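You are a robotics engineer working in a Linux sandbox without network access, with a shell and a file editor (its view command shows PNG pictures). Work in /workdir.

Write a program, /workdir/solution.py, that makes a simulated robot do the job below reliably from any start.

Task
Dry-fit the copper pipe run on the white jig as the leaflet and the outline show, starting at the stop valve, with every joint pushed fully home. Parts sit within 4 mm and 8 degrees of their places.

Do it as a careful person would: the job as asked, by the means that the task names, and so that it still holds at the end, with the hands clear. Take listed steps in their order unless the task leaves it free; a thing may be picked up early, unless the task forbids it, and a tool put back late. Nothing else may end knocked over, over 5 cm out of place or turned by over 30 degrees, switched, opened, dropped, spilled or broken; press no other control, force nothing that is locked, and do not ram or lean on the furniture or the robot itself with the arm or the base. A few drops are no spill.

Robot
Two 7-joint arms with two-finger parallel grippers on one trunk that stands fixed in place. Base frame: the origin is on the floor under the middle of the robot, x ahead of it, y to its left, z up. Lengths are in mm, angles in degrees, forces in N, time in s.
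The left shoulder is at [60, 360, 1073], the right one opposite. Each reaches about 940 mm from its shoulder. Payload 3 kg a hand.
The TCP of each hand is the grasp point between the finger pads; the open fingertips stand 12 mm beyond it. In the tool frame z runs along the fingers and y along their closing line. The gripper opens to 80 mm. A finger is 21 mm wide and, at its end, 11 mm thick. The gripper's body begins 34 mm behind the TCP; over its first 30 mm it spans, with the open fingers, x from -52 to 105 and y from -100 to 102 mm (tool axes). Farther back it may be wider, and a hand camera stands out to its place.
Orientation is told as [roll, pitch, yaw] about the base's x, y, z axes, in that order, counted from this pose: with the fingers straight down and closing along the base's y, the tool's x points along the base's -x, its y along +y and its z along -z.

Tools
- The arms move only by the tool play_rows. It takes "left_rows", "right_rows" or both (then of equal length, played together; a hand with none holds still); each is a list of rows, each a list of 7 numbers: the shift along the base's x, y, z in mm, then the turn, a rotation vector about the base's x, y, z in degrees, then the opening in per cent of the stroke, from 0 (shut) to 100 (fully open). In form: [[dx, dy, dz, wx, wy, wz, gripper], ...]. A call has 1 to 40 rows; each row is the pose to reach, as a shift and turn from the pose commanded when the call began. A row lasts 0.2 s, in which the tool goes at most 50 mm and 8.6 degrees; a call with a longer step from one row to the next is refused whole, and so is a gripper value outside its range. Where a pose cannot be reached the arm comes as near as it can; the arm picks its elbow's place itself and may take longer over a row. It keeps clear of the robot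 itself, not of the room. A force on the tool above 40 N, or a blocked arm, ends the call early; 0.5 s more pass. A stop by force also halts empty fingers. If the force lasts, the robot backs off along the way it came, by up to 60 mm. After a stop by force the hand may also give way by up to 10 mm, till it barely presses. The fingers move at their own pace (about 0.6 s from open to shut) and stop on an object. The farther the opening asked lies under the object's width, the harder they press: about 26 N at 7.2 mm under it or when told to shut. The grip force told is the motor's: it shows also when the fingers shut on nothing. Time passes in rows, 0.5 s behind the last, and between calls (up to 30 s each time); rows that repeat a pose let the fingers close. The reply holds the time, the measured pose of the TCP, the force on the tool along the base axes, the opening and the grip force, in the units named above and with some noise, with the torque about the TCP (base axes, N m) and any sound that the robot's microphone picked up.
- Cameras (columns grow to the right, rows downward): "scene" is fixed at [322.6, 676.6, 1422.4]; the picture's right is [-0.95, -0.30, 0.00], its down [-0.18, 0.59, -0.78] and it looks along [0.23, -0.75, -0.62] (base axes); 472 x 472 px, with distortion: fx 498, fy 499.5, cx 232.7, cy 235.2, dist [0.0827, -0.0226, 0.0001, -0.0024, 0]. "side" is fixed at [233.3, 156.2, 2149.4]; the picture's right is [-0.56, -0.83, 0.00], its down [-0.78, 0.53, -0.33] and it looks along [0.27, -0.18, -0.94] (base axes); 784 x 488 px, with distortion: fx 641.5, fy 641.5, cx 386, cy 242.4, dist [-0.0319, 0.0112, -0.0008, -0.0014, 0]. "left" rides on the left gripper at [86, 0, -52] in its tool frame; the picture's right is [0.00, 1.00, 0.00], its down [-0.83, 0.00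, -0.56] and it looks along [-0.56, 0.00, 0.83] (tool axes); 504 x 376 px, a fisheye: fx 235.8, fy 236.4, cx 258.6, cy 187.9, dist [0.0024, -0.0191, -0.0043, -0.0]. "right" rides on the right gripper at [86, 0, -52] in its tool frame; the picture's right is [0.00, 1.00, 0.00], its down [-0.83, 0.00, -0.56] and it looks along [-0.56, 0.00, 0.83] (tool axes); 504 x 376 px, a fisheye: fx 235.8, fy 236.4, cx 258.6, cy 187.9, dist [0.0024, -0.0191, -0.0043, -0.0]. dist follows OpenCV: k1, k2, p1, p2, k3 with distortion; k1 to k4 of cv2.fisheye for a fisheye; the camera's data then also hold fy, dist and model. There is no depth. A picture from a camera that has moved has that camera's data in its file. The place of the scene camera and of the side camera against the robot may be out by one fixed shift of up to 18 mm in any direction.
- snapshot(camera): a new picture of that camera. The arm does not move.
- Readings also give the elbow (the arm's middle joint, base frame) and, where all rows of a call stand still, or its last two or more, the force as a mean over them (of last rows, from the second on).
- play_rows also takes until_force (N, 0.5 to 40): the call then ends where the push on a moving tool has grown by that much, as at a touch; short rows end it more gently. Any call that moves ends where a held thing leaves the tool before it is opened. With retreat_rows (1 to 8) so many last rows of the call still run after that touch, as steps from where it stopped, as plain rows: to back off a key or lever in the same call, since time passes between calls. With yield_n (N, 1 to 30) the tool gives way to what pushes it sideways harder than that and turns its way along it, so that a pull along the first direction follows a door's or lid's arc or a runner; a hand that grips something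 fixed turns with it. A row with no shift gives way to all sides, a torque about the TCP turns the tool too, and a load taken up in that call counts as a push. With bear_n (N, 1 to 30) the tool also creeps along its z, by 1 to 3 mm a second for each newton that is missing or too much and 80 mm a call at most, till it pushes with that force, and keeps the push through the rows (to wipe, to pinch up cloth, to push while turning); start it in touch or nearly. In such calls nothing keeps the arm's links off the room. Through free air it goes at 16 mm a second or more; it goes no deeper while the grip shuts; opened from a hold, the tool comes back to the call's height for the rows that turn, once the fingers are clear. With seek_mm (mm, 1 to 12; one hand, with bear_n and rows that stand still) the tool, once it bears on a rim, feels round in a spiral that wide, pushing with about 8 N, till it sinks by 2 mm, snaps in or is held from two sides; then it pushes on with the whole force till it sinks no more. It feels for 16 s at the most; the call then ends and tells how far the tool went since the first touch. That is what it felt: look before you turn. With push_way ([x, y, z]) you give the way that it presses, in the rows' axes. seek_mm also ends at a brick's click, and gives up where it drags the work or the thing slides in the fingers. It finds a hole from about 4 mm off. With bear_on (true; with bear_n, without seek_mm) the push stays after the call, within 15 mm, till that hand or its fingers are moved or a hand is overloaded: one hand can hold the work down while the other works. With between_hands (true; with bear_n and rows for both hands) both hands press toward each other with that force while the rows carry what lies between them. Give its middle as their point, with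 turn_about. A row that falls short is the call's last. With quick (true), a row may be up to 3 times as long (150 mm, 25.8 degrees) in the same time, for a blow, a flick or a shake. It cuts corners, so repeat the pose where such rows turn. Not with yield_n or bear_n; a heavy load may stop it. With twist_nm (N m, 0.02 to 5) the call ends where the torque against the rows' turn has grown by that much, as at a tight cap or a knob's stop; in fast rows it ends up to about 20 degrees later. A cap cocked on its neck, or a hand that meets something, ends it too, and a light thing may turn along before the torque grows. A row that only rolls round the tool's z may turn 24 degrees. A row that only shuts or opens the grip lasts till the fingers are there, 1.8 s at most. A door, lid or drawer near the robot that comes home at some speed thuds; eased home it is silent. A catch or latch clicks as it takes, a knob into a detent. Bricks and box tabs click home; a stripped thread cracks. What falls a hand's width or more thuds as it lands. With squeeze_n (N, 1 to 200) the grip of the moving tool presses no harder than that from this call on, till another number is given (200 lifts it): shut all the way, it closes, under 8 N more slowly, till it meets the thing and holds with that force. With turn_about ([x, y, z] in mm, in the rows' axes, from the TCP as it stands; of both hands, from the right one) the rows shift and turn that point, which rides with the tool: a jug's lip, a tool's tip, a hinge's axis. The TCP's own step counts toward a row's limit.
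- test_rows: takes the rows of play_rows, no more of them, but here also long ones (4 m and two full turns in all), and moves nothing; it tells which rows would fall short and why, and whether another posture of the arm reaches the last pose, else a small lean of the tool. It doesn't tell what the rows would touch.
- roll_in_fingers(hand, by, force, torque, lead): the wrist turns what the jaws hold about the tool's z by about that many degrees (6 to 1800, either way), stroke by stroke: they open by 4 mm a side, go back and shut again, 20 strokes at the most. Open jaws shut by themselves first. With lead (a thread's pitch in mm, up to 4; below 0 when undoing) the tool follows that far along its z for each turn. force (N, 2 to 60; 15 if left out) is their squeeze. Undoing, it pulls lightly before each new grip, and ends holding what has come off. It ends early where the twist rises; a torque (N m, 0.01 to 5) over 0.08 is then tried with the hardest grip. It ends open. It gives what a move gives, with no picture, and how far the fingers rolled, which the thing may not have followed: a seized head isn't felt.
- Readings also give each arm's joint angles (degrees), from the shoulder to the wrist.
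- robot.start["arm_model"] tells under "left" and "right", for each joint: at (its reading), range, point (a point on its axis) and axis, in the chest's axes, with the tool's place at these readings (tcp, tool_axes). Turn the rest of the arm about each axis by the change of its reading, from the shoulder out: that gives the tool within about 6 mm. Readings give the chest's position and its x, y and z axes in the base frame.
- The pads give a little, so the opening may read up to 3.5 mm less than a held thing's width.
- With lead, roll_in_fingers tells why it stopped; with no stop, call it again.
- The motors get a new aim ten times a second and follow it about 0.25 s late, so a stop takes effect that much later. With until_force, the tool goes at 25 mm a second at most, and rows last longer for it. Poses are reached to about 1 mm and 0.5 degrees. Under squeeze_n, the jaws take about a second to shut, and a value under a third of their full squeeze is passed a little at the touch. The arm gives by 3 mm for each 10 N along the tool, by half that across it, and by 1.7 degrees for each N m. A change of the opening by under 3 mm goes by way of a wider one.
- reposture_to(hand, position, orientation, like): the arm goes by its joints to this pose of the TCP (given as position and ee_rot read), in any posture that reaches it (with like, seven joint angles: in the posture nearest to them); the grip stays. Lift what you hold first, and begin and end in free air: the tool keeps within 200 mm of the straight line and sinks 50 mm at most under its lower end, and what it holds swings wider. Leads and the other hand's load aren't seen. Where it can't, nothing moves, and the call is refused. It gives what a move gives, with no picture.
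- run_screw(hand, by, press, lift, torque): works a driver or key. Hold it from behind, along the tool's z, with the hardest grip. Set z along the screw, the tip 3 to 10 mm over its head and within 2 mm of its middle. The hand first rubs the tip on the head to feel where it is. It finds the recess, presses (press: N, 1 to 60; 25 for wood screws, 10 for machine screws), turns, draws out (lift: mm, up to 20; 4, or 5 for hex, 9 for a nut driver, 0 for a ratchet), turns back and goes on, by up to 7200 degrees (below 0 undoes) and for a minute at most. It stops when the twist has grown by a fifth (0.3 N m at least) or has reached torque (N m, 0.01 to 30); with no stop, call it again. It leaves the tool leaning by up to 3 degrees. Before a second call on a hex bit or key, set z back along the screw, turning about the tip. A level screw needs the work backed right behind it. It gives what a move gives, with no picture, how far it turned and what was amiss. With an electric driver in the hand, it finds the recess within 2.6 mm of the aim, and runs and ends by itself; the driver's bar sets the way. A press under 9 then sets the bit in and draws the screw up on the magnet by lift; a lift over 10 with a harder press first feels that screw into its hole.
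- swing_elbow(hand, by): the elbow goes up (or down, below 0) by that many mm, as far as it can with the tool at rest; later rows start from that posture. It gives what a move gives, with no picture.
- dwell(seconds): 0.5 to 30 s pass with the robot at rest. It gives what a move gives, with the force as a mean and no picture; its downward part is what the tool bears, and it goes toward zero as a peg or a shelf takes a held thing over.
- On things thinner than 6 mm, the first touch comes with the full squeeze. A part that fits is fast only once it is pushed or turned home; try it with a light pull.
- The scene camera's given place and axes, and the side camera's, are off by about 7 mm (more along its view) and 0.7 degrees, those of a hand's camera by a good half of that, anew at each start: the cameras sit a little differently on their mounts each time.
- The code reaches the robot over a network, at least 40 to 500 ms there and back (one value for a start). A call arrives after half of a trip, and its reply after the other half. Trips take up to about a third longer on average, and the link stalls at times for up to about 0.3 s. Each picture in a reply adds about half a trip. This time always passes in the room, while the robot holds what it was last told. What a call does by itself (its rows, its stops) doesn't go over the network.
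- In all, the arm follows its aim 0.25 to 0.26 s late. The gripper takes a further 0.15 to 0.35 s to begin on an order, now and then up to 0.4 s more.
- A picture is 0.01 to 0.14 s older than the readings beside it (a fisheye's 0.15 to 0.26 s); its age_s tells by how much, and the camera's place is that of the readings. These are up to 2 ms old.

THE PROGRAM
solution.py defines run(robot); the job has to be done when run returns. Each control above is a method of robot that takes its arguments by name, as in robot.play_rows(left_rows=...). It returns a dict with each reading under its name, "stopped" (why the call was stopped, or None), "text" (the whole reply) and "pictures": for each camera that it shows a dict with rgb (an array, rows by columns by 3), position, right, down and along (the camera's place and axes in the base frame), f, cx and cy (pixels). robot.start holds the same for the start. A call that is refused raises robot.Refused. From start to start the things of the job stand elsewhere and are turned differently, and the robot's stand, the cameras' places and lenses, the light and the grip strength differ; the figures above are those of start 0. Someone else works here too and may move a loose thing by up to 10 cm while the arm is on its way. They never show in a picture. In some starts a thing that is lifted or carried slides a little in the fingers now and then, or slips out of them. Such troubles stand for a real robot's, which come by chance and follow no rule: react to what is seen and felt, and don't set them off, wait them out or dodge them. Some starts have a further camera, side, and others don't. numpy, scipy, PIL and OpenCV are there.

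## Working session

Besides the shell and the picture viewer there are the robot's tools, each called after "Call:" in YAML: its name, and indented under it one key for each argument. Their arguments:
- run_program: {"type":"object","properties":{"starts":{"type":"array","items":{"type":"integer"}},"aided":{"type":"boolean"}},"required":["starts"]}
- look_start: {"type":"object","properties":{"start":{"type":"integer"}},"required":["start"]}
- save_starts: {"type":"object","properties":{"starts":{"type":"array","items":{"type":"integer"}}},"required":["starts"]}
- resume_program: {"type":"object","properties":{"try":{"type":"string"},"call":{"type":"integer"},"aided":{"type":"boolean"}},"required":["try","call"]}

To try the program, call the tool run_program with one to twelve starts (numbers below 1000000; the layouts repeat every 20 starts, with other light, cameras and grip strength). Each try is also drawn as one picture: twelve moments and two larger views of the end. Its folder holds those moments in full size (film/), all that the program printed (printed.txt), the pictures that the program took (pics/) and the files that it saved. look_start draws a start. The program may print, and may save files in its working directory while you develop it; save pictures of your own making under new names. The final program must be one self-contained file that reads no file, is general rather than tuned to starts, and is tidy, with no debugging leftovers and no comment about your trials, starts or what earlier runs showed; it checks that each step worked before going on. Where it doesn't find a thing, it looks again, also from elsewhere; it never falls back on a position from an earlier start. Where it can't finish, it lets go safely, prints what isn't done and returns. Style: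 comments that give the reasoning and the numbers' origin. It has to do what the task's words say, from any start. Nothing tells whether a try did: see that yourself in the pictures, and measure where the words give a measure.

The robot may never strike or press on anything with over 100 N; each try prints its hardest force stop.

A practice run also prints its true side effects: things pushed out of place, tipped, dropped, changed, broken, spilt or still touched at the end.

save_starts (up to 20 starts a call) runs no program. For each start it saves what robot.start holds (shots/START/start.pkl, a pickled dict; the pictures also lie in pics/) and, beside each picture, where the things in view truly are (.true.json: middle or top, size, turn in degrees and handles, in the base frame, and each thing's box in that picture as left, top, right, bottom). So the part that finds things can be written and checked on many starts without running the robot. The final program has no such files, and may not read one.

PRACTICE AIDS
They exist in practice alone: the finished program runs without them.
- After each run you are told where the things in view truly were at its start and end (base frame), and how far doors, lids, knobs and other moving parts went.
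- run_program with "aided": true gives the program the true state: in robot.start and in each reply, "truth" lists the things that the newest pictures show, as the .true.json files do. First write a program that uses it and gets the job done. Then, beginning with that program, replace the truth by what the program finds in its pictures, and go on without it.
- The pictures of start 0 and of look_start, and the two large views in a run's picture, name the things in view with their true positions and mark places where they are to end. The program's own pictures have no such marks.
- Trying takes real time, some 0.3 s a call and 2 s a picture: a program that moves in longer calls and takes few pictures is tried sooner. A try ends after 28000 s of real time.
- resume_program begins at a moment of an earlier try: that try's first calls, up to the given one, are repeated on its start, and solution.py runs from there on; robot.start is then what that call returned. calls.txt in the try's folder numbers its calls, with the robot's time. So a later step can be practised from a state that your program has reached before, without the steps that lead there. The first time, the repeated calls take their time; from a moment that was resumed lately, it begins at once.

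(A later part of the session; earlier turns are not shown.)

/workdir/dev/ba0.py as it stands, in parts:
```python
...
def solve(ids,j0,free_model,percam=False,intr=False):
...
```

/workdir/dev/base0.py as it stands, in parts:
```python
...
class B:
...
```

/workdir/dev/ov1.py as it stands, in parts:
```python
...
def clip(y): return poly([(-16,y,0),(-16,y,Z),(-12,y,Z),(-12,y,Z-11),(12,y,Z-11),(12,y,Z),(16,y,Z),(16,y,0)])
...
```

View /workdir/v/a.png

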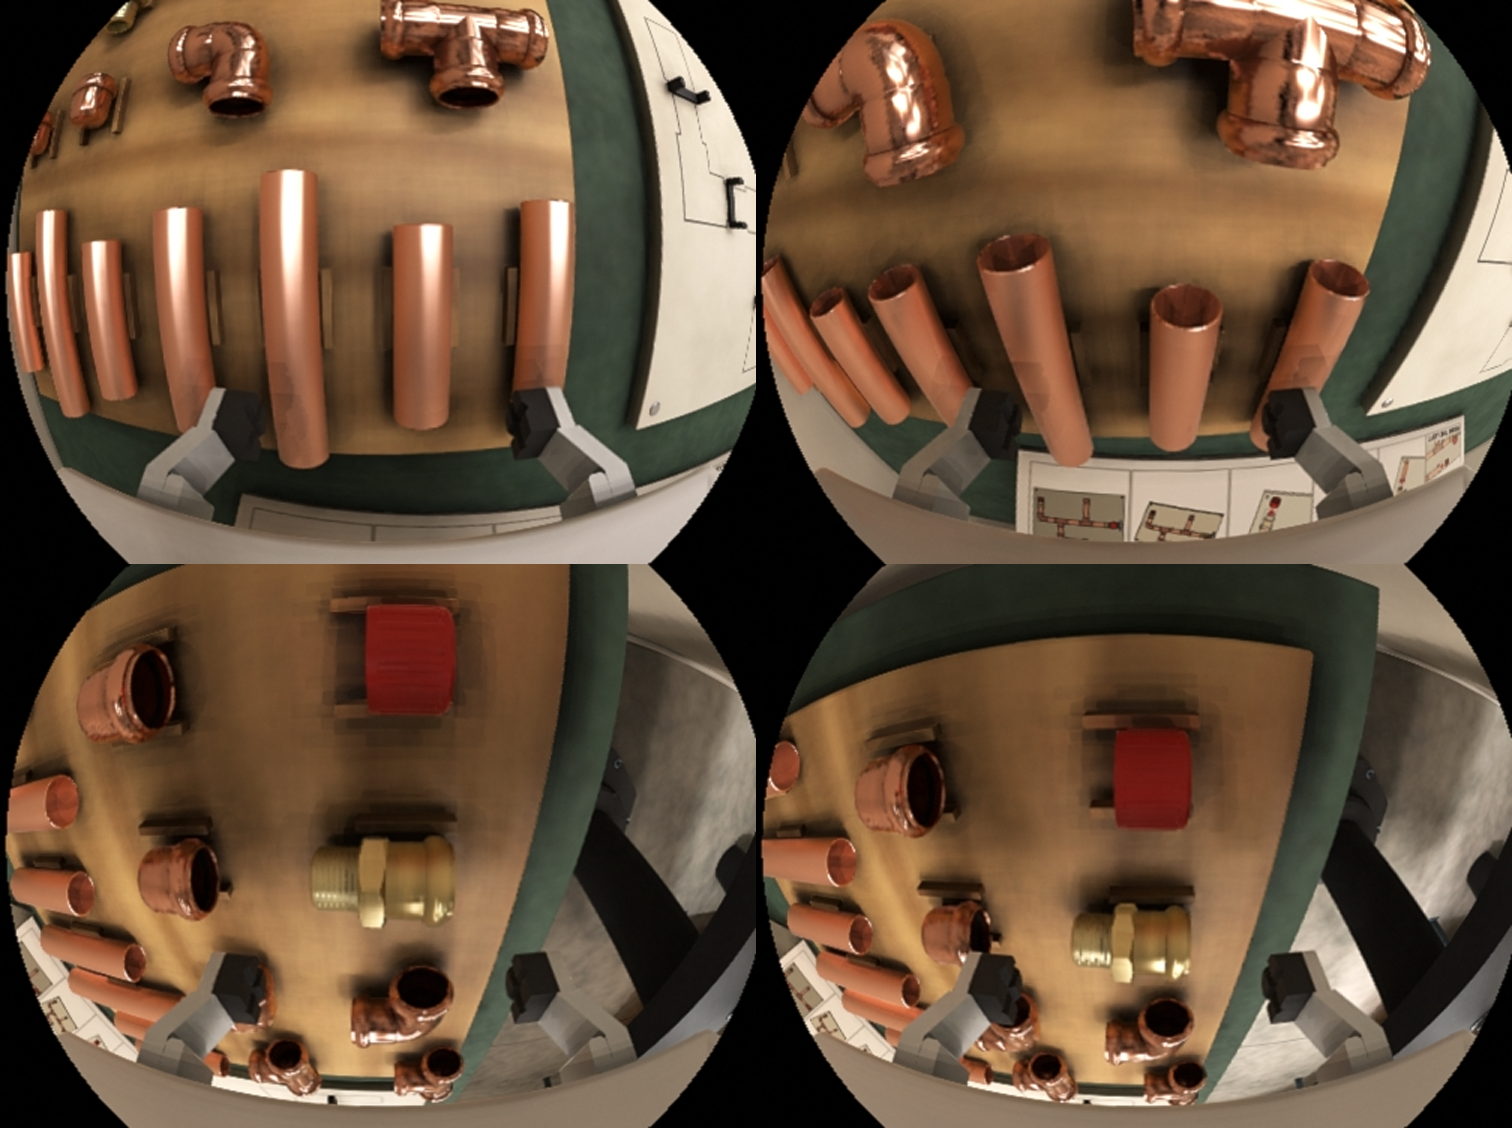

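View /workdir/v/b.png

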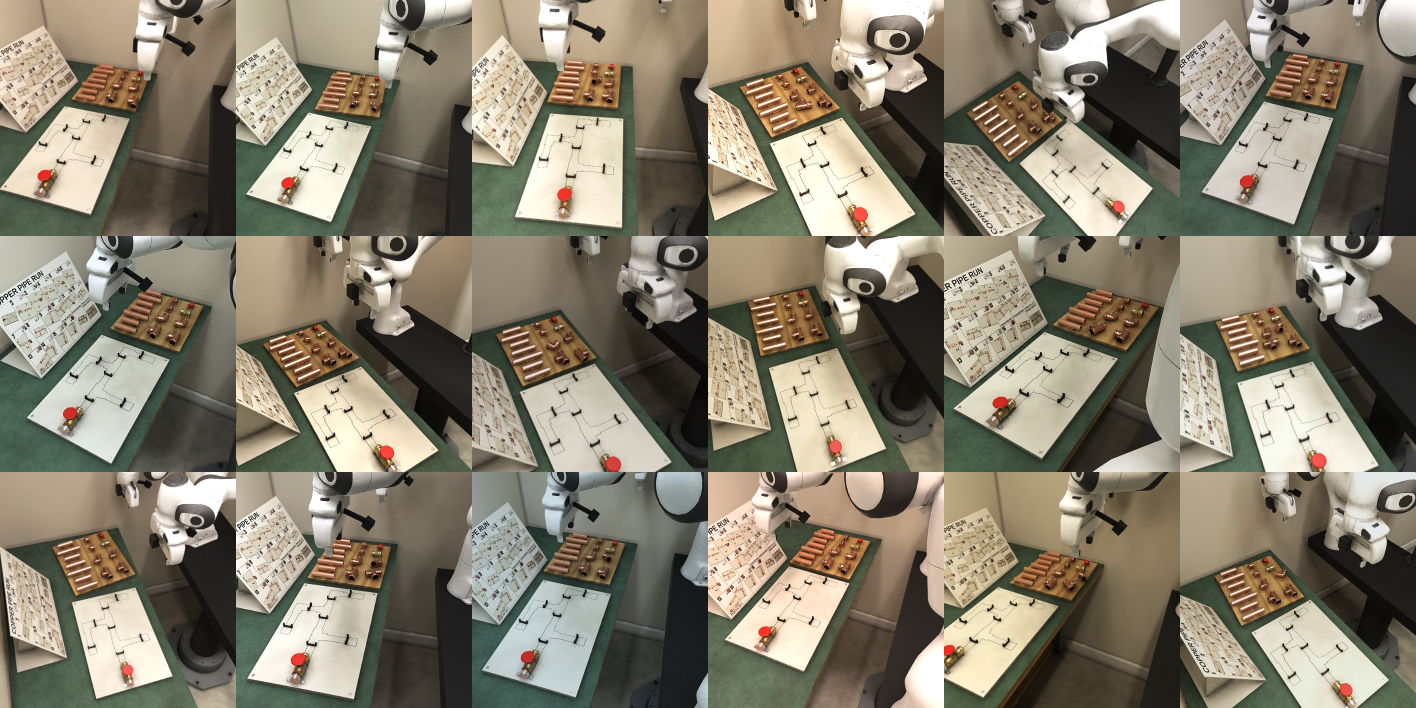

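```bash
mkdir -p /workdir/src; cd /workdir; cat > src/a_head.py <<'E'
"""Dry-fit the copper pipe run on the white jig, joint by joint from the stop valve.

Units are mm, degrees and N. A pose is a 4 x 4 matrix, in the base frame unless
said otherwise.
"""
import itertools
from collections import Counter, namedtuple

import cv2
import numpy as np
from numpy.linalg import inv, norm
from scipy.ndimage import map_coordinates
from scipy.optimize import least_squares
from scipy.spatial.transform import Rotation


class Trouble(Exception):
    """A step went wrong in a way that a fresh look and another try may cure."""


# ------------------------------------------------------------------ geometry

def pose(xyz=(0, 0, 0), turn=(0, 0, 0)):
    """Pose from a position and a rotation vector."""
    T = np.eye(4)
    T[:3, :3] = cv2.Rodrigues(np.radians(np.array(turn, float)))[0]
    T[:3, 3] = xyz
    return T


def level(x, y, z, yaw=0):
    return pose((x, y, z), (0, 0, yaw))


def shifted(T, by):
    return pose(by) @ T


def carry(T, points):
    return np.asarray(points, float) @ T[:3, :3].T + T[:3, 3]


def turn_between(A, B):
    """Rotation vector that takes the axes of A to those of B."""
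    return Rotation.from_matrix(B[:3, :3] @ A[:3, :3].T).as_rotvec(degrees=True)


def heading(v):
    return np.degrees(np.arctan2(v[1], v[0]))


def wrap(angle):
    return (angle + 180) % 360 - 180


def unit(v):
    return v / (norm(v, axis=-1, keepdims=True) + 1e-12)


def box(low, high):
    return np.array(list(itertools.product(*zip(low, high))), float)


def lathe(profile, sides=36):
    """Vertices of a solid turned about x, from (x, radius) pairs."""
    a = np.arange(sides) * 2 * np.pi / sides
    return np.vstack([np.c_[np.full(sides, x), r * np.cos(a), r * np.sin(a)] for x, r in profile])


def skin(piece):
    """Points about 4 mm apart on the lines that join the first and last ring of a piece."""
    first, last = piece[piece[:, 0] == piece[0, 0]], piece[piece[:, 0] == piece[-1, 0]]
    count = int(abs(last[0, 0] - first[0, 0]) / 4) + 2
    return np.linspace(first, last, count).reshape(-1, 3)


UP = np.array([0., 0, 1])
DOWNWARD = pose(turn=(0, 180, 0))   # the tool's axes with the fingers straight down


def tool_pose(xyz, yaw=0, pitch=0, roll=0):
    return level(*xyz, yaw) @ pose(turn=(0, pitch, 0)) @ pose(turn=(roll, 0, 0)) @ DOWNWARD


def tool_yaw(T):
    return wrap(heading(T[:3, 1]) - 90)


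E
cat > src/b_parts.py <<'E'
# ------------------------------------------------------------------ the parts and the jig
# All sizes here were measured in close pictures of the kit and of the printed outline.

AXIS = 14.5         # the run's axis over the jig: the fittings rest on their 29 mm beads
DEPTH = 19.5        # a pipe goes this far into a socket
QUARTER = level(0, 0, 0, 90)


def socket(mouth, radius=12.5):
    """The bead and the sleeve of a socket that opens toward +x at x = mouth."""
    bead = [(0, 12.5), (.6, 13.1), (2, 14), (3.2, 14.4), (4.2, 14.5), (5.2, 14.35), (6.4, 13.7),
            (7.7, radius)]
    return [lathe([(mouth - d, r) for d, r in bead]),
            lathe([(mouth - 7.7, radius), (mouth - 20, radius)])]


def bend():
    """The knee of an elbow, in slices, between sockets along +x and +y."""
    ring = lathe([(0, 12)]) - (0, 13, 0)
    rings = [carry(level(13, 13, 0, -a), ring) for a in np.linspace(0, 90, 7)]
    return [np.vstack(pair) for pair in zip(rings, rings[1:])]


# A way to grip a part: the point between the pads (part frame), the heading of the
# closing line, the width there, and how much less it is liked than the best one.
# A grip that covers a mouth can only serve to move the part.
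Grip = namedtuple("Grip", "x y across width cost covers", defaults=(0, False))


class Kind:
    """One sort of part: convex pieces in its own frame, which lies level when z is up.

    nose is the distance from the origin to the end that meets the joint, rest the
    height of the axis over what the part lies on.
    """

    def __init__(self, name, colour, pieces, nose, rest, grips, depth=DEPTH):
        self.name, self.colour, self.pieces = name, colour, pieces
        self.nose, self.rest, self.grips, self.depth = nose, rest, grips, depth
        self.is_pipe = name.endswith("pipe")
        self.is_round = name not in ("tee", "elbow")
        cloud = np.vstack([skin(p) for p in pieces] if self.is_pipe else pieces)
        self.cloud = cloud[np.unique(np.round(cloud / 2.5), axis=0, return_index=True)[1]]
        self.middle = (cloud.min(0) + cloud.max(0)) / 2


def pipe(name, length):
    # Held 9 mm from its free end, the fingers pass behind the saddle all the way home.
    half = length / 2
    grips = [Grip(s * (half - 9), 0, 90, 22, 1) for s in (1, -1)]
    if length > 110:    # only a long pipe leaves room between the saddle and the socket
        grips += [Grip(s * 27, 0, 90, 22) for s in (1, -1)]
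    if length < 78:     # only a short one fits between the fingers end to end
        grips.append(Grip(0, 0, 0, length, 3, True))
    return Kind(name + " pipe", "copper", [lathe([(-half, 11), (half, 11)])], half, 11, grips)


def turned(pieces, yaw):
    return [carry(level(0, 0, 0, yaw), p) for p in pieces]


SHORT, MEDIUM, LONG = pipe("short", 76), pipe("medium", 96), pipe("long", 116)
TEE = Kind("tee", "copper",
           socket(33) + turned(socket(33), 90) + turned(socket(33), 180)
           + [lathe([(-13, 12), (13, 12)])] + turned([lathe([(0, 12), (13, 12)])], 90),
           33, AXIS, [Grip(0, 29, 0, 29), Grip(29, 0, 90, 29, 1), Grip(-29, 0, 90, 29, 1)])
ELBOW = Kind("elbow", "copper", socket(33) + turned(socket(33), 90) + bend(),
             33, AXIS, [Grip(0, 29, 0, 29), Grip(29, 0, 90, 29)])
STOP_END = Kind("stop end", "copper",
                socket(12.5) + [lathe([(-7.5, 12.5), (-10, 12.2), (-11.7, 11), (-12.5, 9)])],
                12.5, AXIS, [Grip(-7, 0, 90, 25), Grip(0, 0, 0, 25, 3, True)])
ADAPTOR = Kind("adaptor", "brass",
               socket(21.5, 13) + [lathe([(0, 15.5), (-7.5, 15.5)], 6),
                                   lathe([(-7.5, 10.4), (-21.5, 10.4)])],
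               21.5, AXIS, [Grip(-19.5, 0, 90, 21), Grip(0, 0, 0, 43, 3, True)])
CAP = Kind("thread cap", "red", [lathe([(9, 13), (-8, 13), (-9, 12)])],
           9, 13, [Grip(-2.5, 0, 90, 26), Grip(0, 0, 0, 18, 3, True)], depth=14)

# The jig frame has its origin on the jig's top under the first tee, y toward the valve.
# The leaflet's steps: the part, its place (x, y, yaw), the heading in which it is pushed
# home, and the step whose part it joins (step 1 is the valve, which is fixed to the jig).
Step = namedtuple("Step", "kind x y yaw push joins")
STEPS = {
    2: Step(MEDIUM, 0, 61.5, 90, 90, 1),
    3: Step(TEE, 0, 0, 90, 90, 2),
    4: Step(MEDIUM, 0, -61.5, 90, 90, 3),
    5: Step(TEE, 0, -123, -90, 90, 4),
    6: Step(SHORT, 0, -174.5, 90, 90, 5),
    7: Step(ELBOW, 0, -226, 90, 90, 6),
    8: Step(LONG, -71.5, 0, 0, 0, 3),
    9: Step(STOP_END, -122.5, 0, 0, 0, 8),
    10: Step(SHORT, 51.5, -123, 180, 180, 5),
    11: Step(ELBOW, 103, -123, 90, 180, 10),
    12: Step(LONG, 103, -51.5, -90, -90, 11),
    13: Step(STOP_END, 103, -.5, -90, -90, 12),
    14: Step(SHORT, -51.5, -226, 0, 0, 7),
    15: Step(ADAPTOR, -91.5, -226, 0, 0, 14),
    16: Step(CAP, -108, -226, 0, 0, 15),
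}
SADDLES = [(0, 39, 90), (0, -84, 90), (0, -187, 90), (-104, 0, 0), (64, -123, 0),
           (103, -19, 90), (-64, -226, 0)]      # x, y and the heading of the pipe in it
PLATE = ((-167, -264), (136, 186))
VALVE = [box((-17, 90, 0), (17, 180, 32)), box((-22, 122, 0), (22, 168, 72))]  # body, wheel
TABLE_TO_JIG = 12   # the jig's thickness
TABLE_TO_KIT = 14   # the kit board's


E
cat > src/c_see.py <<'E'
# ------------------------------------------------------------------ pictures

class View:
    """One picture with its camera. mount corrects the place that the camera reports."""

    def __init__(self, data, mount=np.eye(4), white=(1, 1, 1), hand=()):
        u, _, vt = np.linalg.svd(np.array([data["right"], data["down"], data["along"]]).T)
        self.reported = pose(data["position"])
        self.reported[:3, :3] = u @ vt
        self.place = self.reported @ mount
        self.data, self.hand = data, list(hand)
        self.rgb = (data["rgb"] / np.asarray(white)).astype(np.float32)
        self.maps = {}

    def project(self, points, place=None):
        q = carry(inv(self.place if place is None else place), points)
        x, y, z = q[..., 0], q[..., 1], q[..., 2]
        k = self.data["dist"]
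        if self.data["model"] == "fisheye":
            r = np.hypot(x, y) + 1e-9
            t = np.arctan2(r, z)
            s = t * np.polyval([*k[::-1], 1], np.minimum(t * t, 1.7)) / r
            x, y = x * s, y * s
        else:
            a, b = x / np.maximum(z, 1), y / np.maximum(z, 1)
            r2 = np.minimum(a * a + b * b, 1)
            s = np.polyval([k[4], k[1], k[0], 1], r2)
            x = a * s + 2 * k[2] * a * b + k[3] * (r2 + 2 * a * a)
            y = b * s + 2 * k[3] * a * b + k[2] * (r2 + 2 * b * b)
        return np.stack([self.data["f"] * x + self.data["cx"],
                         self.data["fy"] * y + self.data["cy"]], -1)

    def within(self, uv, margin=5):
        """Which pixels lie in the picture, and in the 245 px circle of a fisheye."""
        rows, cols = self.rgb.shape[:2]
        ok = ((uv > margin) & (uv < (cols - margin, rows - margin))).all(-1)
        if self.data["model"] == "fisheye":
            ok &= norm(uv - (self.data["cx"], self.data["cy"]), axis=-1) < 245 - margin
        return ok

    def plan(self, image, frame, half, step=1):
        """The image laid on the xy plane of frame (x down the rows), and what of it is seen."""
        x, y = (np.arange(-h, h + 1, step) for h in np.broadcast_to(half, 2))
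        grid = carry(frame, np.stack(np.meshgrid(x, y, 0, indexing="ij"), -1)[:, :, 0])
        uv = self.project(grid).astype(np.float32)
        free = self.within(np.moveaxis(np.indices(self.rgb.shape[:2])[::-1], 0, -1)).astype(np.uint8)
        for piece in self.hand:
            # the fisheye bends straight edges, so the hull is drawn through points along them
            edges = np.linspace(piece[:, None], piece[None], 9).reshape(-1, 3)
            cv2.fillConvexPoly(free, cv2.convexHull(self.project(edges).astype(np.int32)), 0)
        return (cv2.remap(image, uv, None, cv2.INTER_LINEAR),
                cv2.remap(free, uv, None, cv2.INTER_NEAREST) > 0)

    def share(self, colour):
        """Per pixel, from 0 to 1, how much it looks like that material.

        Log colour ratios don't change with shade. With the jig as white, the hue below is
        about 0.35 on copper, 0.08 on the wood, 0 on the jig and -0.12 on brass.
        """
        if colour not in self.maps:
            r, g, b = np.log(cv2.GaussianBlur(self.rgb, (0, 0), .6) + 6).transpose(2, 0, 1)
            red, yellow = r - g, g - b
            hue = red - .45 * yellow

            def ramp(value, none, full):
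                return np.clip((value - none) / (full - none), 0, 1)

            self.maps[colour] = {
                "copper": lambda: ramp(hue, .12, .26) * ramp(hue, 1.1, .8),
                "red": lambda: ramp(hue, .5, .9),
                "brass": lambda: ramp(hue, .04, -.04) * ramp(yellow, .15, .3) * ramp(red, -.1, 0),
                "wood": lambda: ramp(red, .1, .2) * ramp(yellow, .2, .35),
                "felt": lambda: ramp(red, -.08, -.2),
            }[colour]()
        return self.maps[colour]


def sample(image, uv):
    return cv2.remap(image, uv.astype(np.float32), None, cv2.INTER_CUBIC,
                     borderMode=cv2.BORDER_REPLICATE)


def peak(curves, index):
    """Fractional position of the top of each row near index, by a parabola."""
    index = np.clip(index, 1, curves.shape[1] - 2)
    a, b, c = (curves[np.arange(len(index)), index + k] for k in (-1, 0, 1))
    return index + np.clip(.5 * (c - a) / np.maximum(2 * b - a - c, 1e-6), -1, 1)


def outline(view, pieces, others):
    """Points on the visible silhouette of convex pieces, with their normals in the picture.

    Hulls are taken in a pinhole view aimed at the pieces. Stretches that overlap one of
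    the others are left out: they are hidden, or stand against a misleading ground.
    """
    eye = view.place[:3, 3]
    ahead = np.vstack(pieces).mean(0) - eye
    distance, ahead = norm(ahead), unit(ahead)
    across = unit(np.cross(view.place[:3, 1], ahead))
    axes = np.array([across, np.cross(ahead, across), ahead]).T

    def flatten(points):    # in mm at the distance of the pieces
        q = (points - eye) @ axes
        return q[:, :2] / np.maximum(q[:, 2:], 5) * distance

    def hull(piece):
        flat = flatten(piece)
        order = cv2.convexHull(flat.astype(np.float32), returnPoints=False)[:, 0]
        edges = np.roll(flat[order], -1, 0) - flat[order]
        return piece[order], flat[order], unit(edges[:, ::-1] * (1, -1)), norm(edges, axis=1)

    def outside(flat, corners, normals):
        return (flat @ normals.T - (corners * normals).sum(1)).max(1)

    hulls = [hull(p) for p in pieces]
    points, outward = [], []
    for corners, _, normals, lengths in hulls:
        ends = np.cumsum(lengths)
        at = np.arange(.5, ends[-1], 1.3)
        edge = np.searchsorted(ends, at)
        back = ((ends[edge] - at) / lengths[edge])[:, None]
        points.append(corners[edge] * back + np.roll(corners, -1, 0)[edge] * (1 - back))
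        outward.append(normals[edge] @ axes[:, :2].T)
    points, outward = np.vstack(points), np.vstack(outward)
    keep = np.ones(len(points), bool)
    beside = flatten(points + .7 * outward)
    for _, corners, normals, _ in hulls:
        keep &= outside(beside, corners, normals) > .3
    for piece in [*others, *view.hand]:
        if ((piece - eye) @ ahead).max() > 10:
            keep &= outside(beside, *hull(piece)[1:3]) > 1.5
    points, outward = points[keep], outward[keep]
    uv = view.project(points)
    along = unit(view.project(points + .2 * np.cross(outward, unit(points - eye))) - uv)
    normals = along[:, ::-1] * (1, -1)
    normals *= np.sign(((view.project(points + .2 * outward) - uv) * normals).sum(1))[:, None]
    seen = view.within(uv)
    return points[seen], uv[seen], normals[seen]


def find_edges(view, colour, uv, normals, reach):
    """Along each normal, within reach px: where the material ends, and how clearly.

    The colour says which edge is the part's, the brightness step says just where it is.
    """
    s = np.arange(-reach - 3, reach + 3.1, .5)
    line = uv[:, None] + normals[:, None] * s[:, None]
    side = normals[:, None, ::-1] * (.8, -.8)
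    share, rgb = (sum(sample(image, line + k * side) for k in (-1, 0, 1)) / 3
                  for image in (view.share(colour), np.sqrt(view.rgb)))
    count = len(s) - 12
    drop = sum(share[:, 6 - k:][:, :count] - share[:, 6 + k:][:, :count] for k in range(2, 7)) / 5
    slope = norm(rgb[:, 7:-5] - rgb[:, 5:-7], axis=2)
    merit = np.maximum(drop, 0) * (slope + 1)
    best = merit.argmax(1)
    return s[6] + .5 * peak(merit, best), np.clip(drop[np.arange(len(uv)), best], 0, 1)


def fit(kind, start, views, others, pivot, spread, reach=6):
    """Fit a part's silhouette to the views. Returns its pose and a quality from 0 to 1.

    The part may move from start about the frame pivot, by about spread (3 shifts, 3 turns).
    A seventh unknown widens the silhouette, because blur shifts every edge the same way.
    reach is how far, in mm, the first search for edges goes.
    """
    spread = np.r_[spread, .3] + 1e-4
    x = np.zeros(7)

    def placed(x):
        return pivot @ pose(x[:3], x[3:6]) @ inv(pivot) @ start

    for mm in (reach, reach * .7, reach * .4, 1.5, 1, 1):
        T, found = placed(x), []
        for view in views:
            points, uv, normals = outline(view, [carry(T, p) for p in kind.pieces], others)
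            if len(points):
                px = np.ceil(max(2, mm * view.data["f"] / norm(T[:3, 3] - view.place[:3, 3])))
                offset, clear = find_edges(view, kind.colour, uv, normals, px)
                found.append((view, carry(inv(T), points), uv + normals * offset[:, None],
                              normals, clear, np.full(len(uv), px)))
        if sum(len(f[1]) for f in found) < 15:
            return start, 0
        clear, px = (np.concatenate([f[k] for f in found]) for k in (4, 5))

        def misfit(x):
            return x[6] + np.concatenate([((view.project(carry(placed(x), points)) - edge) * n).sum(1)
                                          for view, points, edge, n, *_ in found])

        r = misfit(x)
        J = np.array([(misfit(x + d) - r) / .01 for d in .01 * np.eye(7)]).T
        step = np.zeros(7)
        for _ in range(5):
            # Cauchy weights; an edge point counts as good to 1 px, since neighbours err alike
            w = clear / (1 + ((r + J @ step) / (px * .3)) ** 2) / (px / 2)
            step = -np.linalg.solve(J.T @ (J * w[:, None]) + np.diag(spread ** -2),
                                    J.T @ (w * r) + x / spread ** 2)
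        x += step
    return placed(x), np.mean(np.minimum(clear / .35, 1) * (abs(r + J @ step) < 1.2))


E
cat > dev/dbg.py <<'E'
import numpy as np, cv2
from PIL import Image
def overlay(S,view,kind,T,others=(),size=300,extra=True):
    pts,uv,n=S.outline(view,[S.carry(T,p) for p in kind.pieces],others)
    al=view.project(S.carry(T,kind.cloud)); lo,hi=al.min(0),al.max(0); c=(lo+hi)/2; h=max(hi-lo)/2*1.15+8; k=size/2/h
    M=np.array([[k,0,size/2-k*c[0]],[0,k,size/2-k*c[1]]])
    im=cv2.warpAffine(np.ascontiguousarray(view.data['rgb']),M,(size,size),flags=cv2.INTER_CUBIC)
    for p in uv@M[:,:2].T+M[:,2]: cv2.circle(im,(int(p[0]*16),int(p[1]*16)),10,(0,255,255),-1,cv2.LINE_AA,4)
    if not extra: return im
    m=cv2.warpAffine(view.share(kind.colour),M,(size,size))
    return np.vstack([im,np.repeat((m*255).astype(np.uint8)[...,None],3,2)])
def sheet(ims,n,path='v/a.png'):
    ims=list(ims)+[np.zeros_like(ims[0])]*(-len(ims)%n)
    Image.fromarray(np.vstack([np.hstack(ims[i:i+n]) for i in range(0,len(ims),n)])).save(path)
def show(S,T):
    from scipy.spatial.transform import Rotation
    return np.r_[T[:3,3],Rotation.from_matrix(T[:3,:3]).as_euler('xyz',degrees=True)].round(2).tolist()
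E
cat src/[a-c]_*.py > dev/S.py
cat > dev/t3.py <<'E'
import sys;sys.path.insert(0,'dev')
import S,pickle,time; from dbg import *
P=pickle.load(open('runs/004_start0/pics.pkl','rb')); x=pickle.load(open('dev/x0.pkl','rb'))
def hand(r,h):
    T=S.tool_pose(r[h+'_position'],*r[h+'_ee_rot'][::-1]); w=r[h+'_width']/2
    f=np.vstack([S.box((-10.5,w,-8),(10.5,w+12,12)),S.box((-11,w+5,-34),(11,w+27,-25))])
    return [S.carry(T,p) for p in (f,f*(1,-1,1),S.box((-31,-101,-90),(31,101,-34)))]
mount=S.pose(x[10:13],x[13:16])
for i in range(16,25):
    v=S.View(P[i]['pic'],mount); im,ok=v.plan(v.rgb,S.level(662-90,161-110,752),30); m=np.median(im[ok],0); print(m,(m/m[1]).round(3))
white=m/m[1]
V={i:S.View(P[i]['pic'],mount,white,hand(P[i]['r'],'right')) for i in range(25,41)}
ims=[]
for kind,T,ids in ((S.TEE,S.level(615-9.25,-210,768.5,-90),(25,26)),(S.ELBOW,S.level(532-9.25,-309+9.25,768.5,-90),(27,28)),(S.STOP_END,S.level(614,-394,768,180),(29,30)),(S.ADAPTOR,S.level(539,-394,768.5,180),(31,32)),(S.CAP,S.level(533,-460,767,0),(33,34)),(S.LONG,S.level(726,-278,765,0),(35,36))):
    T0=T@S.pose((3,-2,0),(0,0,6))
    for use in (ids[:1],ids[1:],ids):
        t=time.time(); F,q=S.fit(kind,T0,[V[i] for i in use],[],T0,(10,10,.3 if len(use)==1 else 3,0 if kind.is_round else 1 if len(use)==1 else 10,1 if len(use)==1 else 10,15))
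        print(kind.name,use,show(S,F),round(q,2),round(time.time()-t,2))
    ims+=[overlay(S,V[i],kind,F,size=250) for i in ids]
sheet(ims,6)
E
python dev/t3.py
```

```text
[234.3125  217.27246 191.625  ] [1.078 1.    0.882]
[211.21875 193.48242 168.58789] [1.092 1.    0.871]
[220.21875 201.36719 178.21875] [1.094 1.    0.885]
[207.625   191.125   168.84961] [1.086 1.    0.883]
[210.0166 192.3291 169.75  ] [1.092 1.    0.883]
[223.96875 206.71875 182.67383] [1.083 1.    0.884]
[246.83008 227.8125  201.59375] [1.083 1.    0.885]
[236.25    219.30078 194.     ] [1.077 1.    0.885]
[200.02734 183.      161.0127 ] [1.093 1.    0.88 ]
tee (25,) [606.19, -211.05, 768.52, -0.2, -0.04, -90.08] 0.91 0.09
tee (26,) [606.26, -210.95, 768.72, 0.38, 0.62, -89.52] 0.86 0.09
tee (25, 26) [606.15, -210.97, 768.81, 0.55, 0.24, -90.01] 0.87 0.14
elbow (27,) [522.99, -300.65, 768.53, -0.38, 0.36, -89.82] 0.94 0.09
elbow (28,) [523.23, -300.9, 768.6, 0.59, 0.33, -89.44] 0.93 0.08
elbow (27, 28) [522.88, -300.71, 769.24, -0.1, 0.78, -89.79] 0.93 0.15
stop end (29,) [613.99, -394.67, 768.04, -0.02, 0.4, 179.7] 0.82 0.06
stop end (30,) [614.74, -394.7, 768.03, 0.03, -0.37, 178.16] 0.78 0.06
stop end (29, 30) [613.98, -394.76, 768.75, 0.11, -1.92, 179.67] 0.79 0.09
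adaptor (31,) [540.77, -391.43, 768.42, 0.02, -0.19, 173.02] 0.2 0.09
adaptor (32,) [538.14, -394.76, 768.41, 0.01, -0.15, 179.78] 0.33 0.06
adaptor (31, 32) [540.98, -396.04, 764.66, -0.25, 8.52, -177.4] 0.38 0.11
thread cap (33,) [533.68, -459.86, 767.05, 0.02, -0.39, 0.27] 0.72 0.05
thread cap (34,) [532.53, -459.52, 767.07, -0.02, 0.31, -0.38] 0.94 0.06
thread cap (33, 34) [533.66, -459.97, 765.61, -0.09, 1.62, -0.11] 0.79 0.08
long pipe (35,) [726.23, -279.82, 765.3, 0.05, -0.92, 0.01] 0.84 0.08
long pipe (36,) [725.57, -279.66, 765.2, -0.01, 0.17, -0.21] 0.97 0.06
long pipe (35, 36) [725.93, -279.86, 764.99, 0.01, -0.17, -0.16] 0.88 0.1
```

View /workdir/v/a.png

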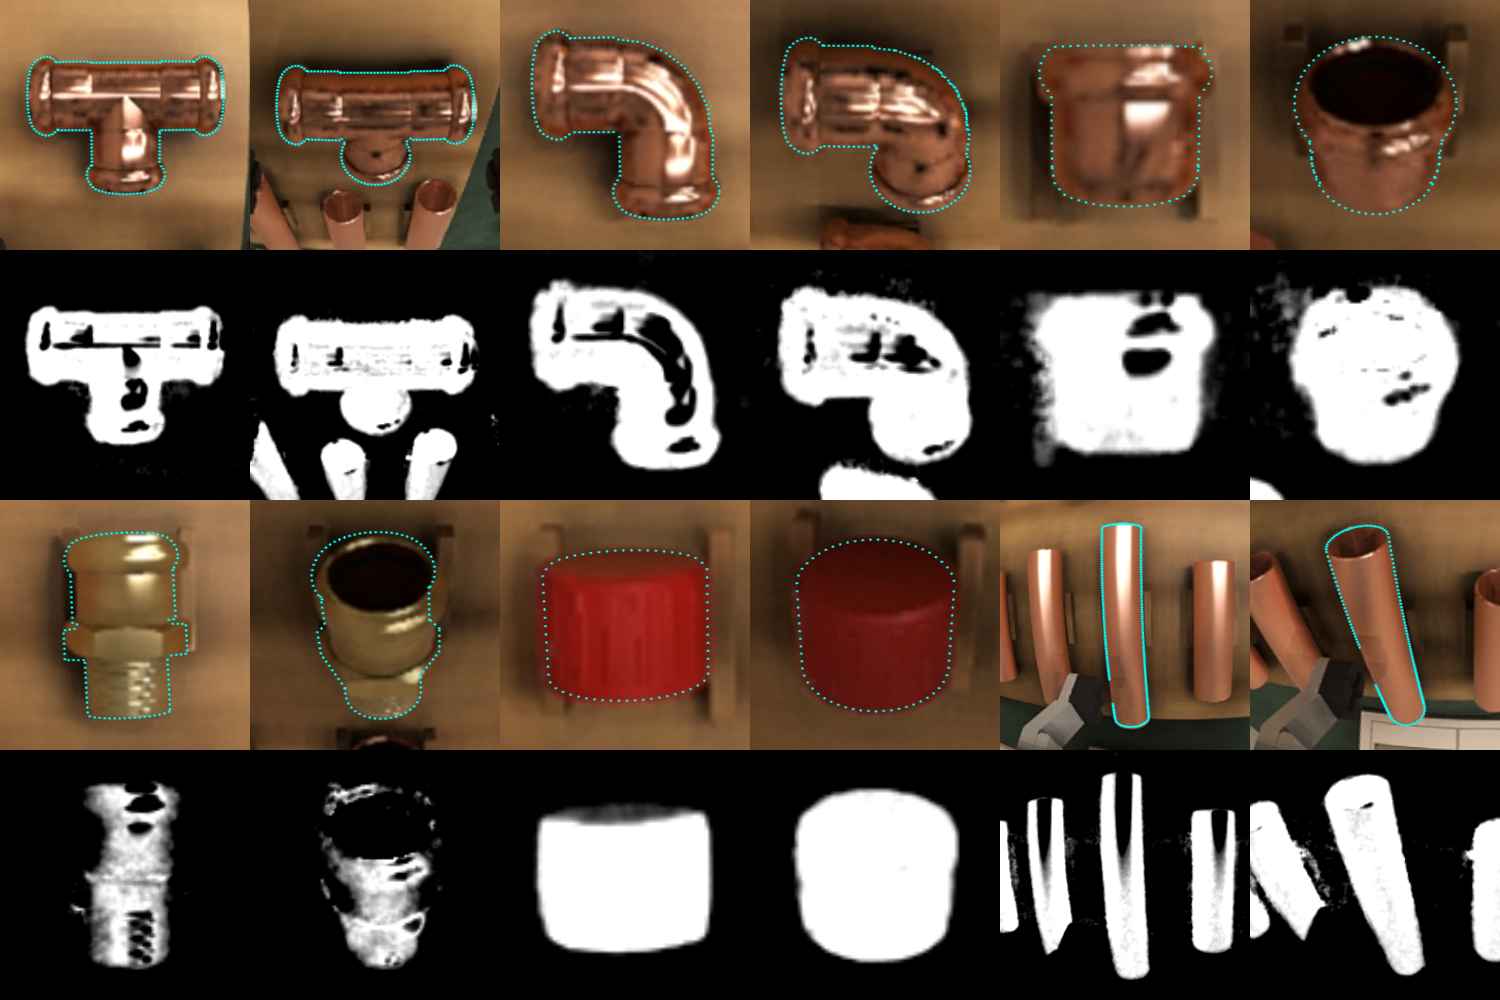

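```bash
cd /workdir; cat > dev/t4.py <<'E'
exec(open('dev/t3.py').read().split('ims=[]')[0].replace('print(m,(m/m[1]).round(3))',''))
ims=[]
for i in (31,32,33,38,39):
    v=V[i]; c=v.project(np.array([539,-394,768.])).astype(int); s=(slice(max(0,c[1]-75),max(0,c[1]-75)+150),slice(c[0]-75,c[0]+75))
    r,g,b=np.log(cv2.GaussianBlur(v.rgb,(0,0),.6)+6).transpose(2,0,1); a,y=r-g,g-b
    col=[v.data['rgb'][s]]
    for f,lo,hi in ((y-a,0,.6),(y-1.5*a,-.2,.5),(y/np.maximum(a+y,.1),.5,.9)):
        col.append(cv2.applyColorMap((np.clip((f[s]-lo)/(hi-lo),0,1)*255).astype(np.uint8),cv2.COLORMAP_TURBO)[...,::-1])
    ims.append(np.vstack([cv2.resize(np.ascontiguousarray(k),(250,250)) for k in col]))
sheet(ims,5)
E
python dev/t4.py
```

```text
(no output)
```

View /workdir/v/a.png

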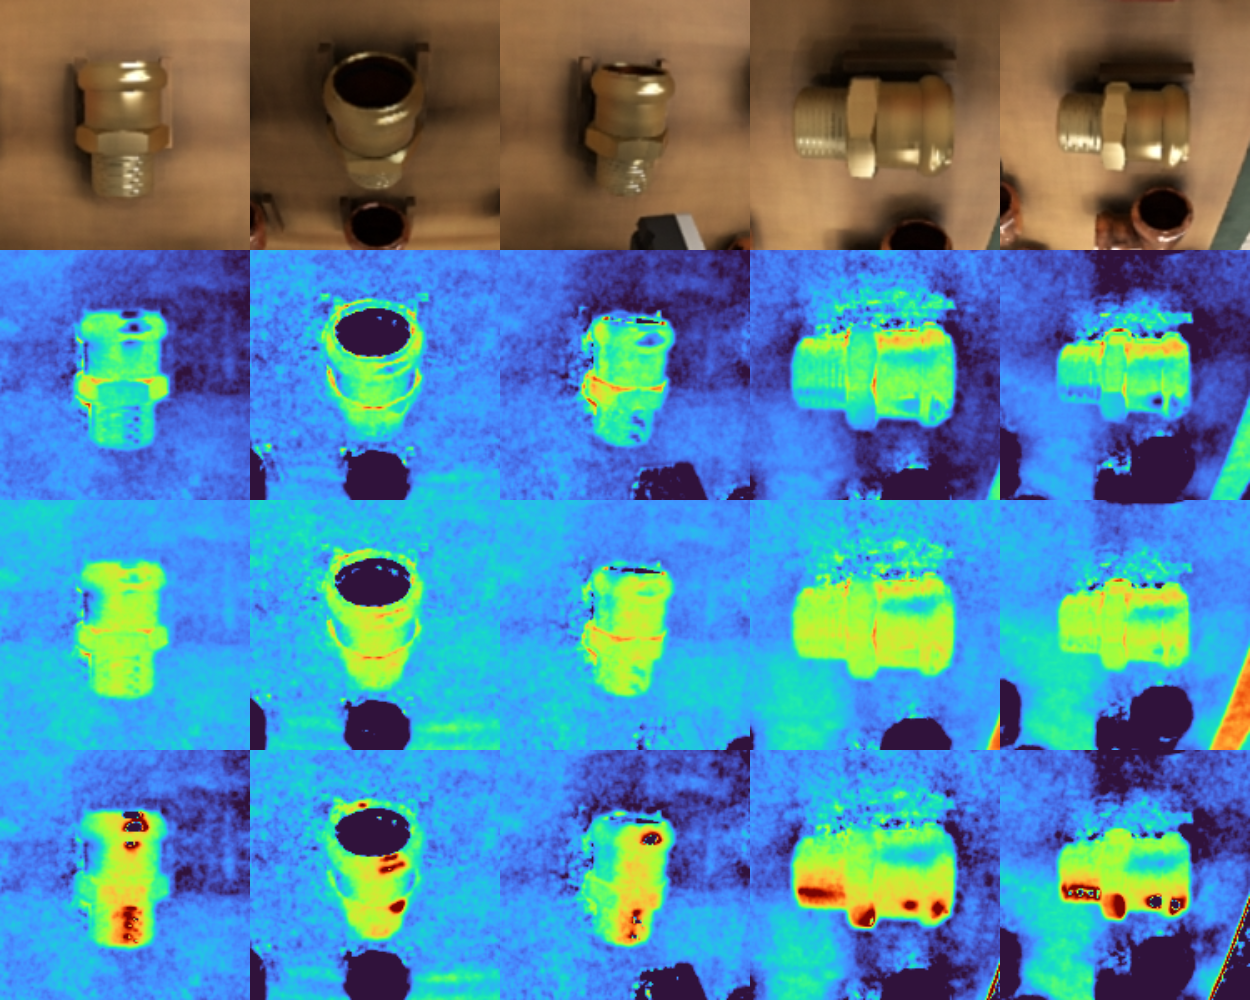

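```bash
cd /workdir; python - <<'E'
import re
s=open('src/c_see.py').read()
s=s.replace('''"brass": lambda: ramp(hue, .04, -.04) * ramp(yellow, .15, .3) * ramp(red, -.1, 0),''','''"brass": lambda: ramp(yellow - 1.15 * red, .08, .22) * ramp(red, -.08, 0),''')
s=s.replace('''        about 0.35 on copper, 0.08 on the wood, 0 on the jig and -0.12 on brass.''','''        about 0.35 on copper, 0.08 on the wood and 0 on the jig; brass is yellower than wood.''')
s=s.replace('''                "felt": lambda: ramp(red, -.08, -.2),
''','''                "felt": lambda: ramp(red, -.08, -.2),
                "paper": lambda: ramp(np.hypot(red, yellow), .22, .12) * ramp(g, 4.1, 4.4),
''')
s=s.replace("def __init__(self, data, mount=np.eye(4), white=(1, 1, 1), hand=()):","def __init__(self, data, mount=np.eye(4), white=(1, 1, 1), hand=()):")
s=s.replace('''    def plan(self, image, frame, half, step=1):
        """The image laid on the xy plane of frame (x down the rows), and what of it is seen."""''','''    def plan(self, image, frame, half, step=1, hidden=()):
        """The image laid on the xy plane of frame (x down the rows), and what of it is seen."""''')
s=s.replace('''        for piece in self.hand:
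            # the fisheye bends straight edges, so the hull is drawn through points along them
            edges = np.linspace(piece[:, None], piece[None], 9).reshape(-1, 3)
            cv2.fillConvexPoly(free, cv2.convexHull(self.project(edges).astype(np.int32)), 0)
''','''        for piece in [*self.hand, *hidden]:
            # a fisheye bends straight edges, so the piece is drawn through points along them
            local = carry(inv(self.place), piece)
            if local[:, 2].max() > 20:
                rim = piece[cv2.convexHull(np.float32(local[:, :2] / np.maximum(local[:, 2:], 1)),
                                           returnPoints=False)[:, 0]]
                rim = np.linspace(rim, np.roll(rim, -1, 0), 9, axis=1).reshape(-1, 3)
                cv2.fillPoly(free, [np.int32(self.project(rim))], 0)
        free = cv2.erode(free, np.ones((5, 5)))
''')
s+='''def candidates(view, kind, frame, half, hidden, count):
    """The best places (x, y, yaw in frame) for a part lying level, by its shape from above."""
    step = 1.5
    share, seen = view.plan(view.share(kind.colour), frame, half, step, hidden)
    share = cv2.morphologyEx(share * seen, cv2.MORPH_CLOSE, np.ones((7, 7)))    # over highlights
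    size = int((norm(kind.cloud, axis=1).max() + 10) / step)
    yaws = range(0, 180 if kind.is_round else 360, 6 if kind.is_pipe else 15)
    scores = []
    for yaw in yaws:
        shape = np.zeros((2 * size + 1,) * 2, np.float32)
        for piece in turned(kind.pieces, yaw):
            cv2.fillConvexPoly(shape, cv2.convexHull(np.int32(piece[:, 1::-1] / step + size + .5)), 1)
        ring = cv2.dilate(shape, np.ones((11, 11))) - cv2.dilate(shape, np.ones((5, 5)))
        scores.append(cv2.filter2D(share, -1, shape / shape.sum() - ring / ring.sum(),
                                   borderType=cv2.BORDER_CONSTANT))
    best, which, found = np.max(scores, 0), np.argmax(scores, 0), []
    while len(found) < count and best.max() > .45:
        row, col = np.unravel_index(best.argmax(), best.shape)
        found.append((*(np.array([row, col]) * step - half), yaws[which[row, col]]))
        cv2.circle(best, (int(col), int(row)), int(max(25, kind.nose * .7) / step), 0, -1)
    return found


def filling(view, kind, T):
    """The share of the part's picture that has its colour; highlights count half."""
    uv = view.project(carry(T, kind.cloud))
    uv = uv[view.within(uv)]
    return sample(view.share(kind.colour), uv[None]).mean() if len(uv) else 0


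def mouth_darkness(views, kind, T):
    """How much darker the +x end of a round part looks than its -x end: a mouth is a hole."""
    shade = []
    for sign in (1, -1):
        view = max(views, key=lambda v: sign * unit(v.place[:3, 3] - T[:3, 3]) @ T[:3, 0])
        disc = carry(T, lathe([(sign * kind.nose, r) for r in (2, 5, 8)], 12))
        body = carry(T, kind.cloud)
        end, whole = (np.median(sample(view.rgb[..., 0], view.project(p)[None])) for p in (disc, body))
        shade.append(np.log((end + 5) / (whole + 5)))
    return shade[1] - shade[0]


'''
open('src/c_see.py','w').write(s)
E
cat > src/d_jig.py <<'E'
# ------------------------------------------------------------------ the jig and the cameras

# Corners of the printed outline, in the jig frame.
OUTLINE = np.array([
    (12, 85), (12, 34), (16, 34), (16, -34), (12, -34), (12, -89), (16, -89), (16, -107),
    (34, -107), (34, -111), (69, -111), (69, -107), (87, -107), (87, -89), (91, -89), (91, -14),
    (87, -14), (87, 13), (119, 13), (119, -14), (115, -14), (115, -89), (119, -89), (119, -139),
    (69, -139), (69, -135), (34, -135), (34, -139), (16, -139), (16, -157), (12, -157),
    (12, -192), (16, -192), (16, -242), (-34, -242), (-34, -238), (-69, -238), (-69, -242),
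    (-117, -242), (-117, -210), (-69, -210), (-69, -214), (-34, -214), (-34, -210), (-16, -210),
    (-16, -192), (-12, -192), (-12, -157), (-16, -157), (-16, -89), (-12, -89), (-12, -34),
    (-16, -34), (-16, -16), (-34, -16), (-34, -12), (-109, -12), (-109, -16), (-136, -16),
    (-136, 16), (-109, 16), (-109, 12), (-34, 12), (-34, 16), (-16, 16), (-16, 34), (-12, 34),
    (-12, 85)], float)


def outline_marks():
    """Points on the outline's straight stretches, clear of the saddles, and its direction there."""
    marks = [(*(a + unit(b - a) * s), 0, *unit(b - a), 0) for a, b in zip(OUTLINE, OUTLINE[1:])
             for s in np.arange(3, norm(b - a) - 2.9, 2.5)]
    marks = np.array([m for m in marks if min(np.hypot(m[0] - x, m[1] - y) for x, y, _ in SADDLES) > 22])
    return marks[:, :3], marks[:, 3:]


def find_jig(view, height):
    """The jig's rough pose from the pattern of its seven black saddles, and the match's score."""
    step, half, middle = 2, 520, (620, 0, height + 4)   # all of the table that the arms reach
    grey, seen = view.plan(view.rgb.min(2), pose(middle), half, step)
    closed = cv2.morphologyEx(grey, cv2.MORPH_CLOSE, np.ones((13, 13)))
    dark = (closed - grey) / (closed + 20) * (seen & (closed > .6 * np.percentile(closed[seen], 90)))
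    best, size = (0, None), 130
    for yaw in range(-20, 21, 2):
        pattern = np.zeros((2 * size + 1,) * 2, np.float32)
        for x, y, along in SADDLES:
            corners = carry(level(0, 0, 0, yaw) @ level(x, y, 0, along), box((-3, -15, 0), (3, 15, 0)))
            cv2.fillConvexPoly(pattern, cv2.convexHull(np.int32(corners[:, 1::-1] / step + size + .5)), 1)
        match = cv2.matchTemplate(np.float32(dark), cv2.GaussianBlur(pattern, (0, 0), 1),
                                  cv2.TM_CCOEFF_NORMED)
        _, score, _, (col, row) = cv2.minMaxLoc(match)
        if score > best[0]:
            x, y = (np.array([row, col]) + size) * step - half + middle[:2]
            best = score, level(x, y, height, yaw)
    return best


def find_lines(view, place, marks, ways, reach):
    """Where a thin dark line on white crosses the normal at each mark, within reach px."""
    uv = view.project(marks, place)
    along = unit(view.project(marks + .5 * ways, place) - uv)
    normals = along[:, ::-1] * (1, -1)
    s = np.arange(-reach - 3, reach + 3.1, .25)
    line = uv[:, None] + normals[:, None] * s[:, None]
    grey = sum(map_coordinates(view.rgb.mean(2), (line + k * along[:, None]).T[::-1], mode="nearest").T
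               for k in (-1, 0, 1)) / 3
    left, middle, right = grey[:, :-24], grey[:, 12:-12], grey[:, 24:]
    low, high = np.minimum(left, right), np.maximum(left, right) + 1
    depth = (low - middle) / high
    best, rows = depth.argmax(1), np.arange(len(uv))
    ok = view.within(uv, 8) & ((depth > .08) & (low > .8 * high) & (low > 60))[rows, best]
    # the dip against the mean of both sides isn't pulled by a slope in the light
    dip = ((grey[:, 4:-20] + grey[:, 20:-4]) / 2 - middle) / high
    best = np.where(abs(np.arange(dip.shape[1]) - best[:, None]) <= 3, dip, -1).argmax(1)
    found = uv + normals * (s[12] + .25 * peak(dip, best))[:, None]
    return ok, found[ok], normals[ok]


def calibrate(jig, views):
    """Fit the jig's pose and each hand camera's mount to the outline in all views together.

    views holds a list of pictures for each camera. Returns the jig's pose, the mounts and,
    per camera, the share of the outline that was found where the fit puts it.
    """
    marks, ways = outline_marks()
    spread = np.r_[30, 30, 30, 5, np.tile([4, 4, 4, .5, .5, .5], len(views))]
    shots = [(k, view) for k, own in enumerate(views) for view in own]

    def unpack(x):
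        return jig @ level(*x[:4]), [pose(m[:3], m[3:]) for m in x[4:].reshape(-1, 6)]

    x = np.zeros(len(spread))
    for reach in (10, 8, 6, 4, 2, 1.5):
        frame, mounts = unpack(x)
        lines = [find_lines(view, view.reported @ mounts[k], carry(frame, marks),
                            ways @ frame[:3, :3].T, reach) for k, view in shots]

        def misfits(x):
            frame, mounts = unpack(x)
            return [((view.project(carry(frame, marks[ok]), view.reported @ mounts[k]) - uv) * n).sum(1)
                    for (k, view), (ok, uv, n) in zip(shots, lines)]

        x = least_squares(lambda x: np.concatenate([*misfits(x), .3 * x / spread]), x,
                          loss="cauchy", f_scale=max(.5, reach / 4), max_nfev=8).x
    hits = [(abs(r) < .8).sum() / len(marks) for r in misfits(x)]
    return *unpack(x), [np.mean([h for h, (k, _) in zip(hits, shots) if k == own])
                        for own in range(len(views))]


def straight_edge(where, position):
    """Offset and slope of the line through most of the points (where, position)."""
    slopes = np.arange(-.15, .151, .005)
    rest = position - slopes[:, None] * where
    middles = np.median(rest, 1)
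    best = np.minimum(abs(rest - middles[:, None]), 6).sum(1).argmin()
    return middles[best], slopes[best]


E
cat > src/e_arm.py <<'E'
# ------------------------------------------------------------------ the arms

def hand_boxes(gap):
    """The hand as boxes (low corner, high corner) in the tool frame, fingers gap apart.

    The sizes are the data sheet's, split up by the hand's shape: the body is only 62 mm
    thick, the camera stands out on a stalk, and a finger thickens toward its root.
    """
    g = gap / 2
    finger = [((-10.5, g, -6), (10.5, g + 12, 12)), ((-10.5, g, -18), (10.5, g + 20, -6)),
              ((-11, g, -34), (11, g + 27, -18))]
    other = [((a[0], -b[1], a[2]), (b[0], -a[1], b[2])) for a, b in finger]
    return np.array(finger + other + [((-31, -102, -110), (31, 102, -34)),
                                      ((-55, -45, -200), (55, 45, -48)),
                                      ((30, -25, -100), (106, 25, -45))], float)


CAMERA = pose((86, 0, -52))     # a hand camera's place in the tool frame
LOOKS_ALONG = np.array([-.56, 0, .83])


class Arm:
    """One arm with its gripper and camera."""

    def __init__(self, robot, side):
        self.robot, self.side = robot, side
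        chest = pose(robot.start["chest position"])
        chest[:3, :3] = np.transpose(robot.start["chest axes"])
        self.shoulder = carry(chest, robot.start["arm_model"][side]["point"][0])
        self.outward = np.sign(self.shoulder[1])
        self.mount, self.white = np.eye(4), np.ones(3)
        self.read(robot.start)
        self.aim, self.opening = self.tool, min(self.width, 80)

    def read(self, reply):
        roll, pitch, yaw = reply[self.side + "_ee_rot"]
        self.tool = tool_pose(reply[self.side + "_position"], yaw, pitch, roll)
        self.width = reply[self.side + "_width"]
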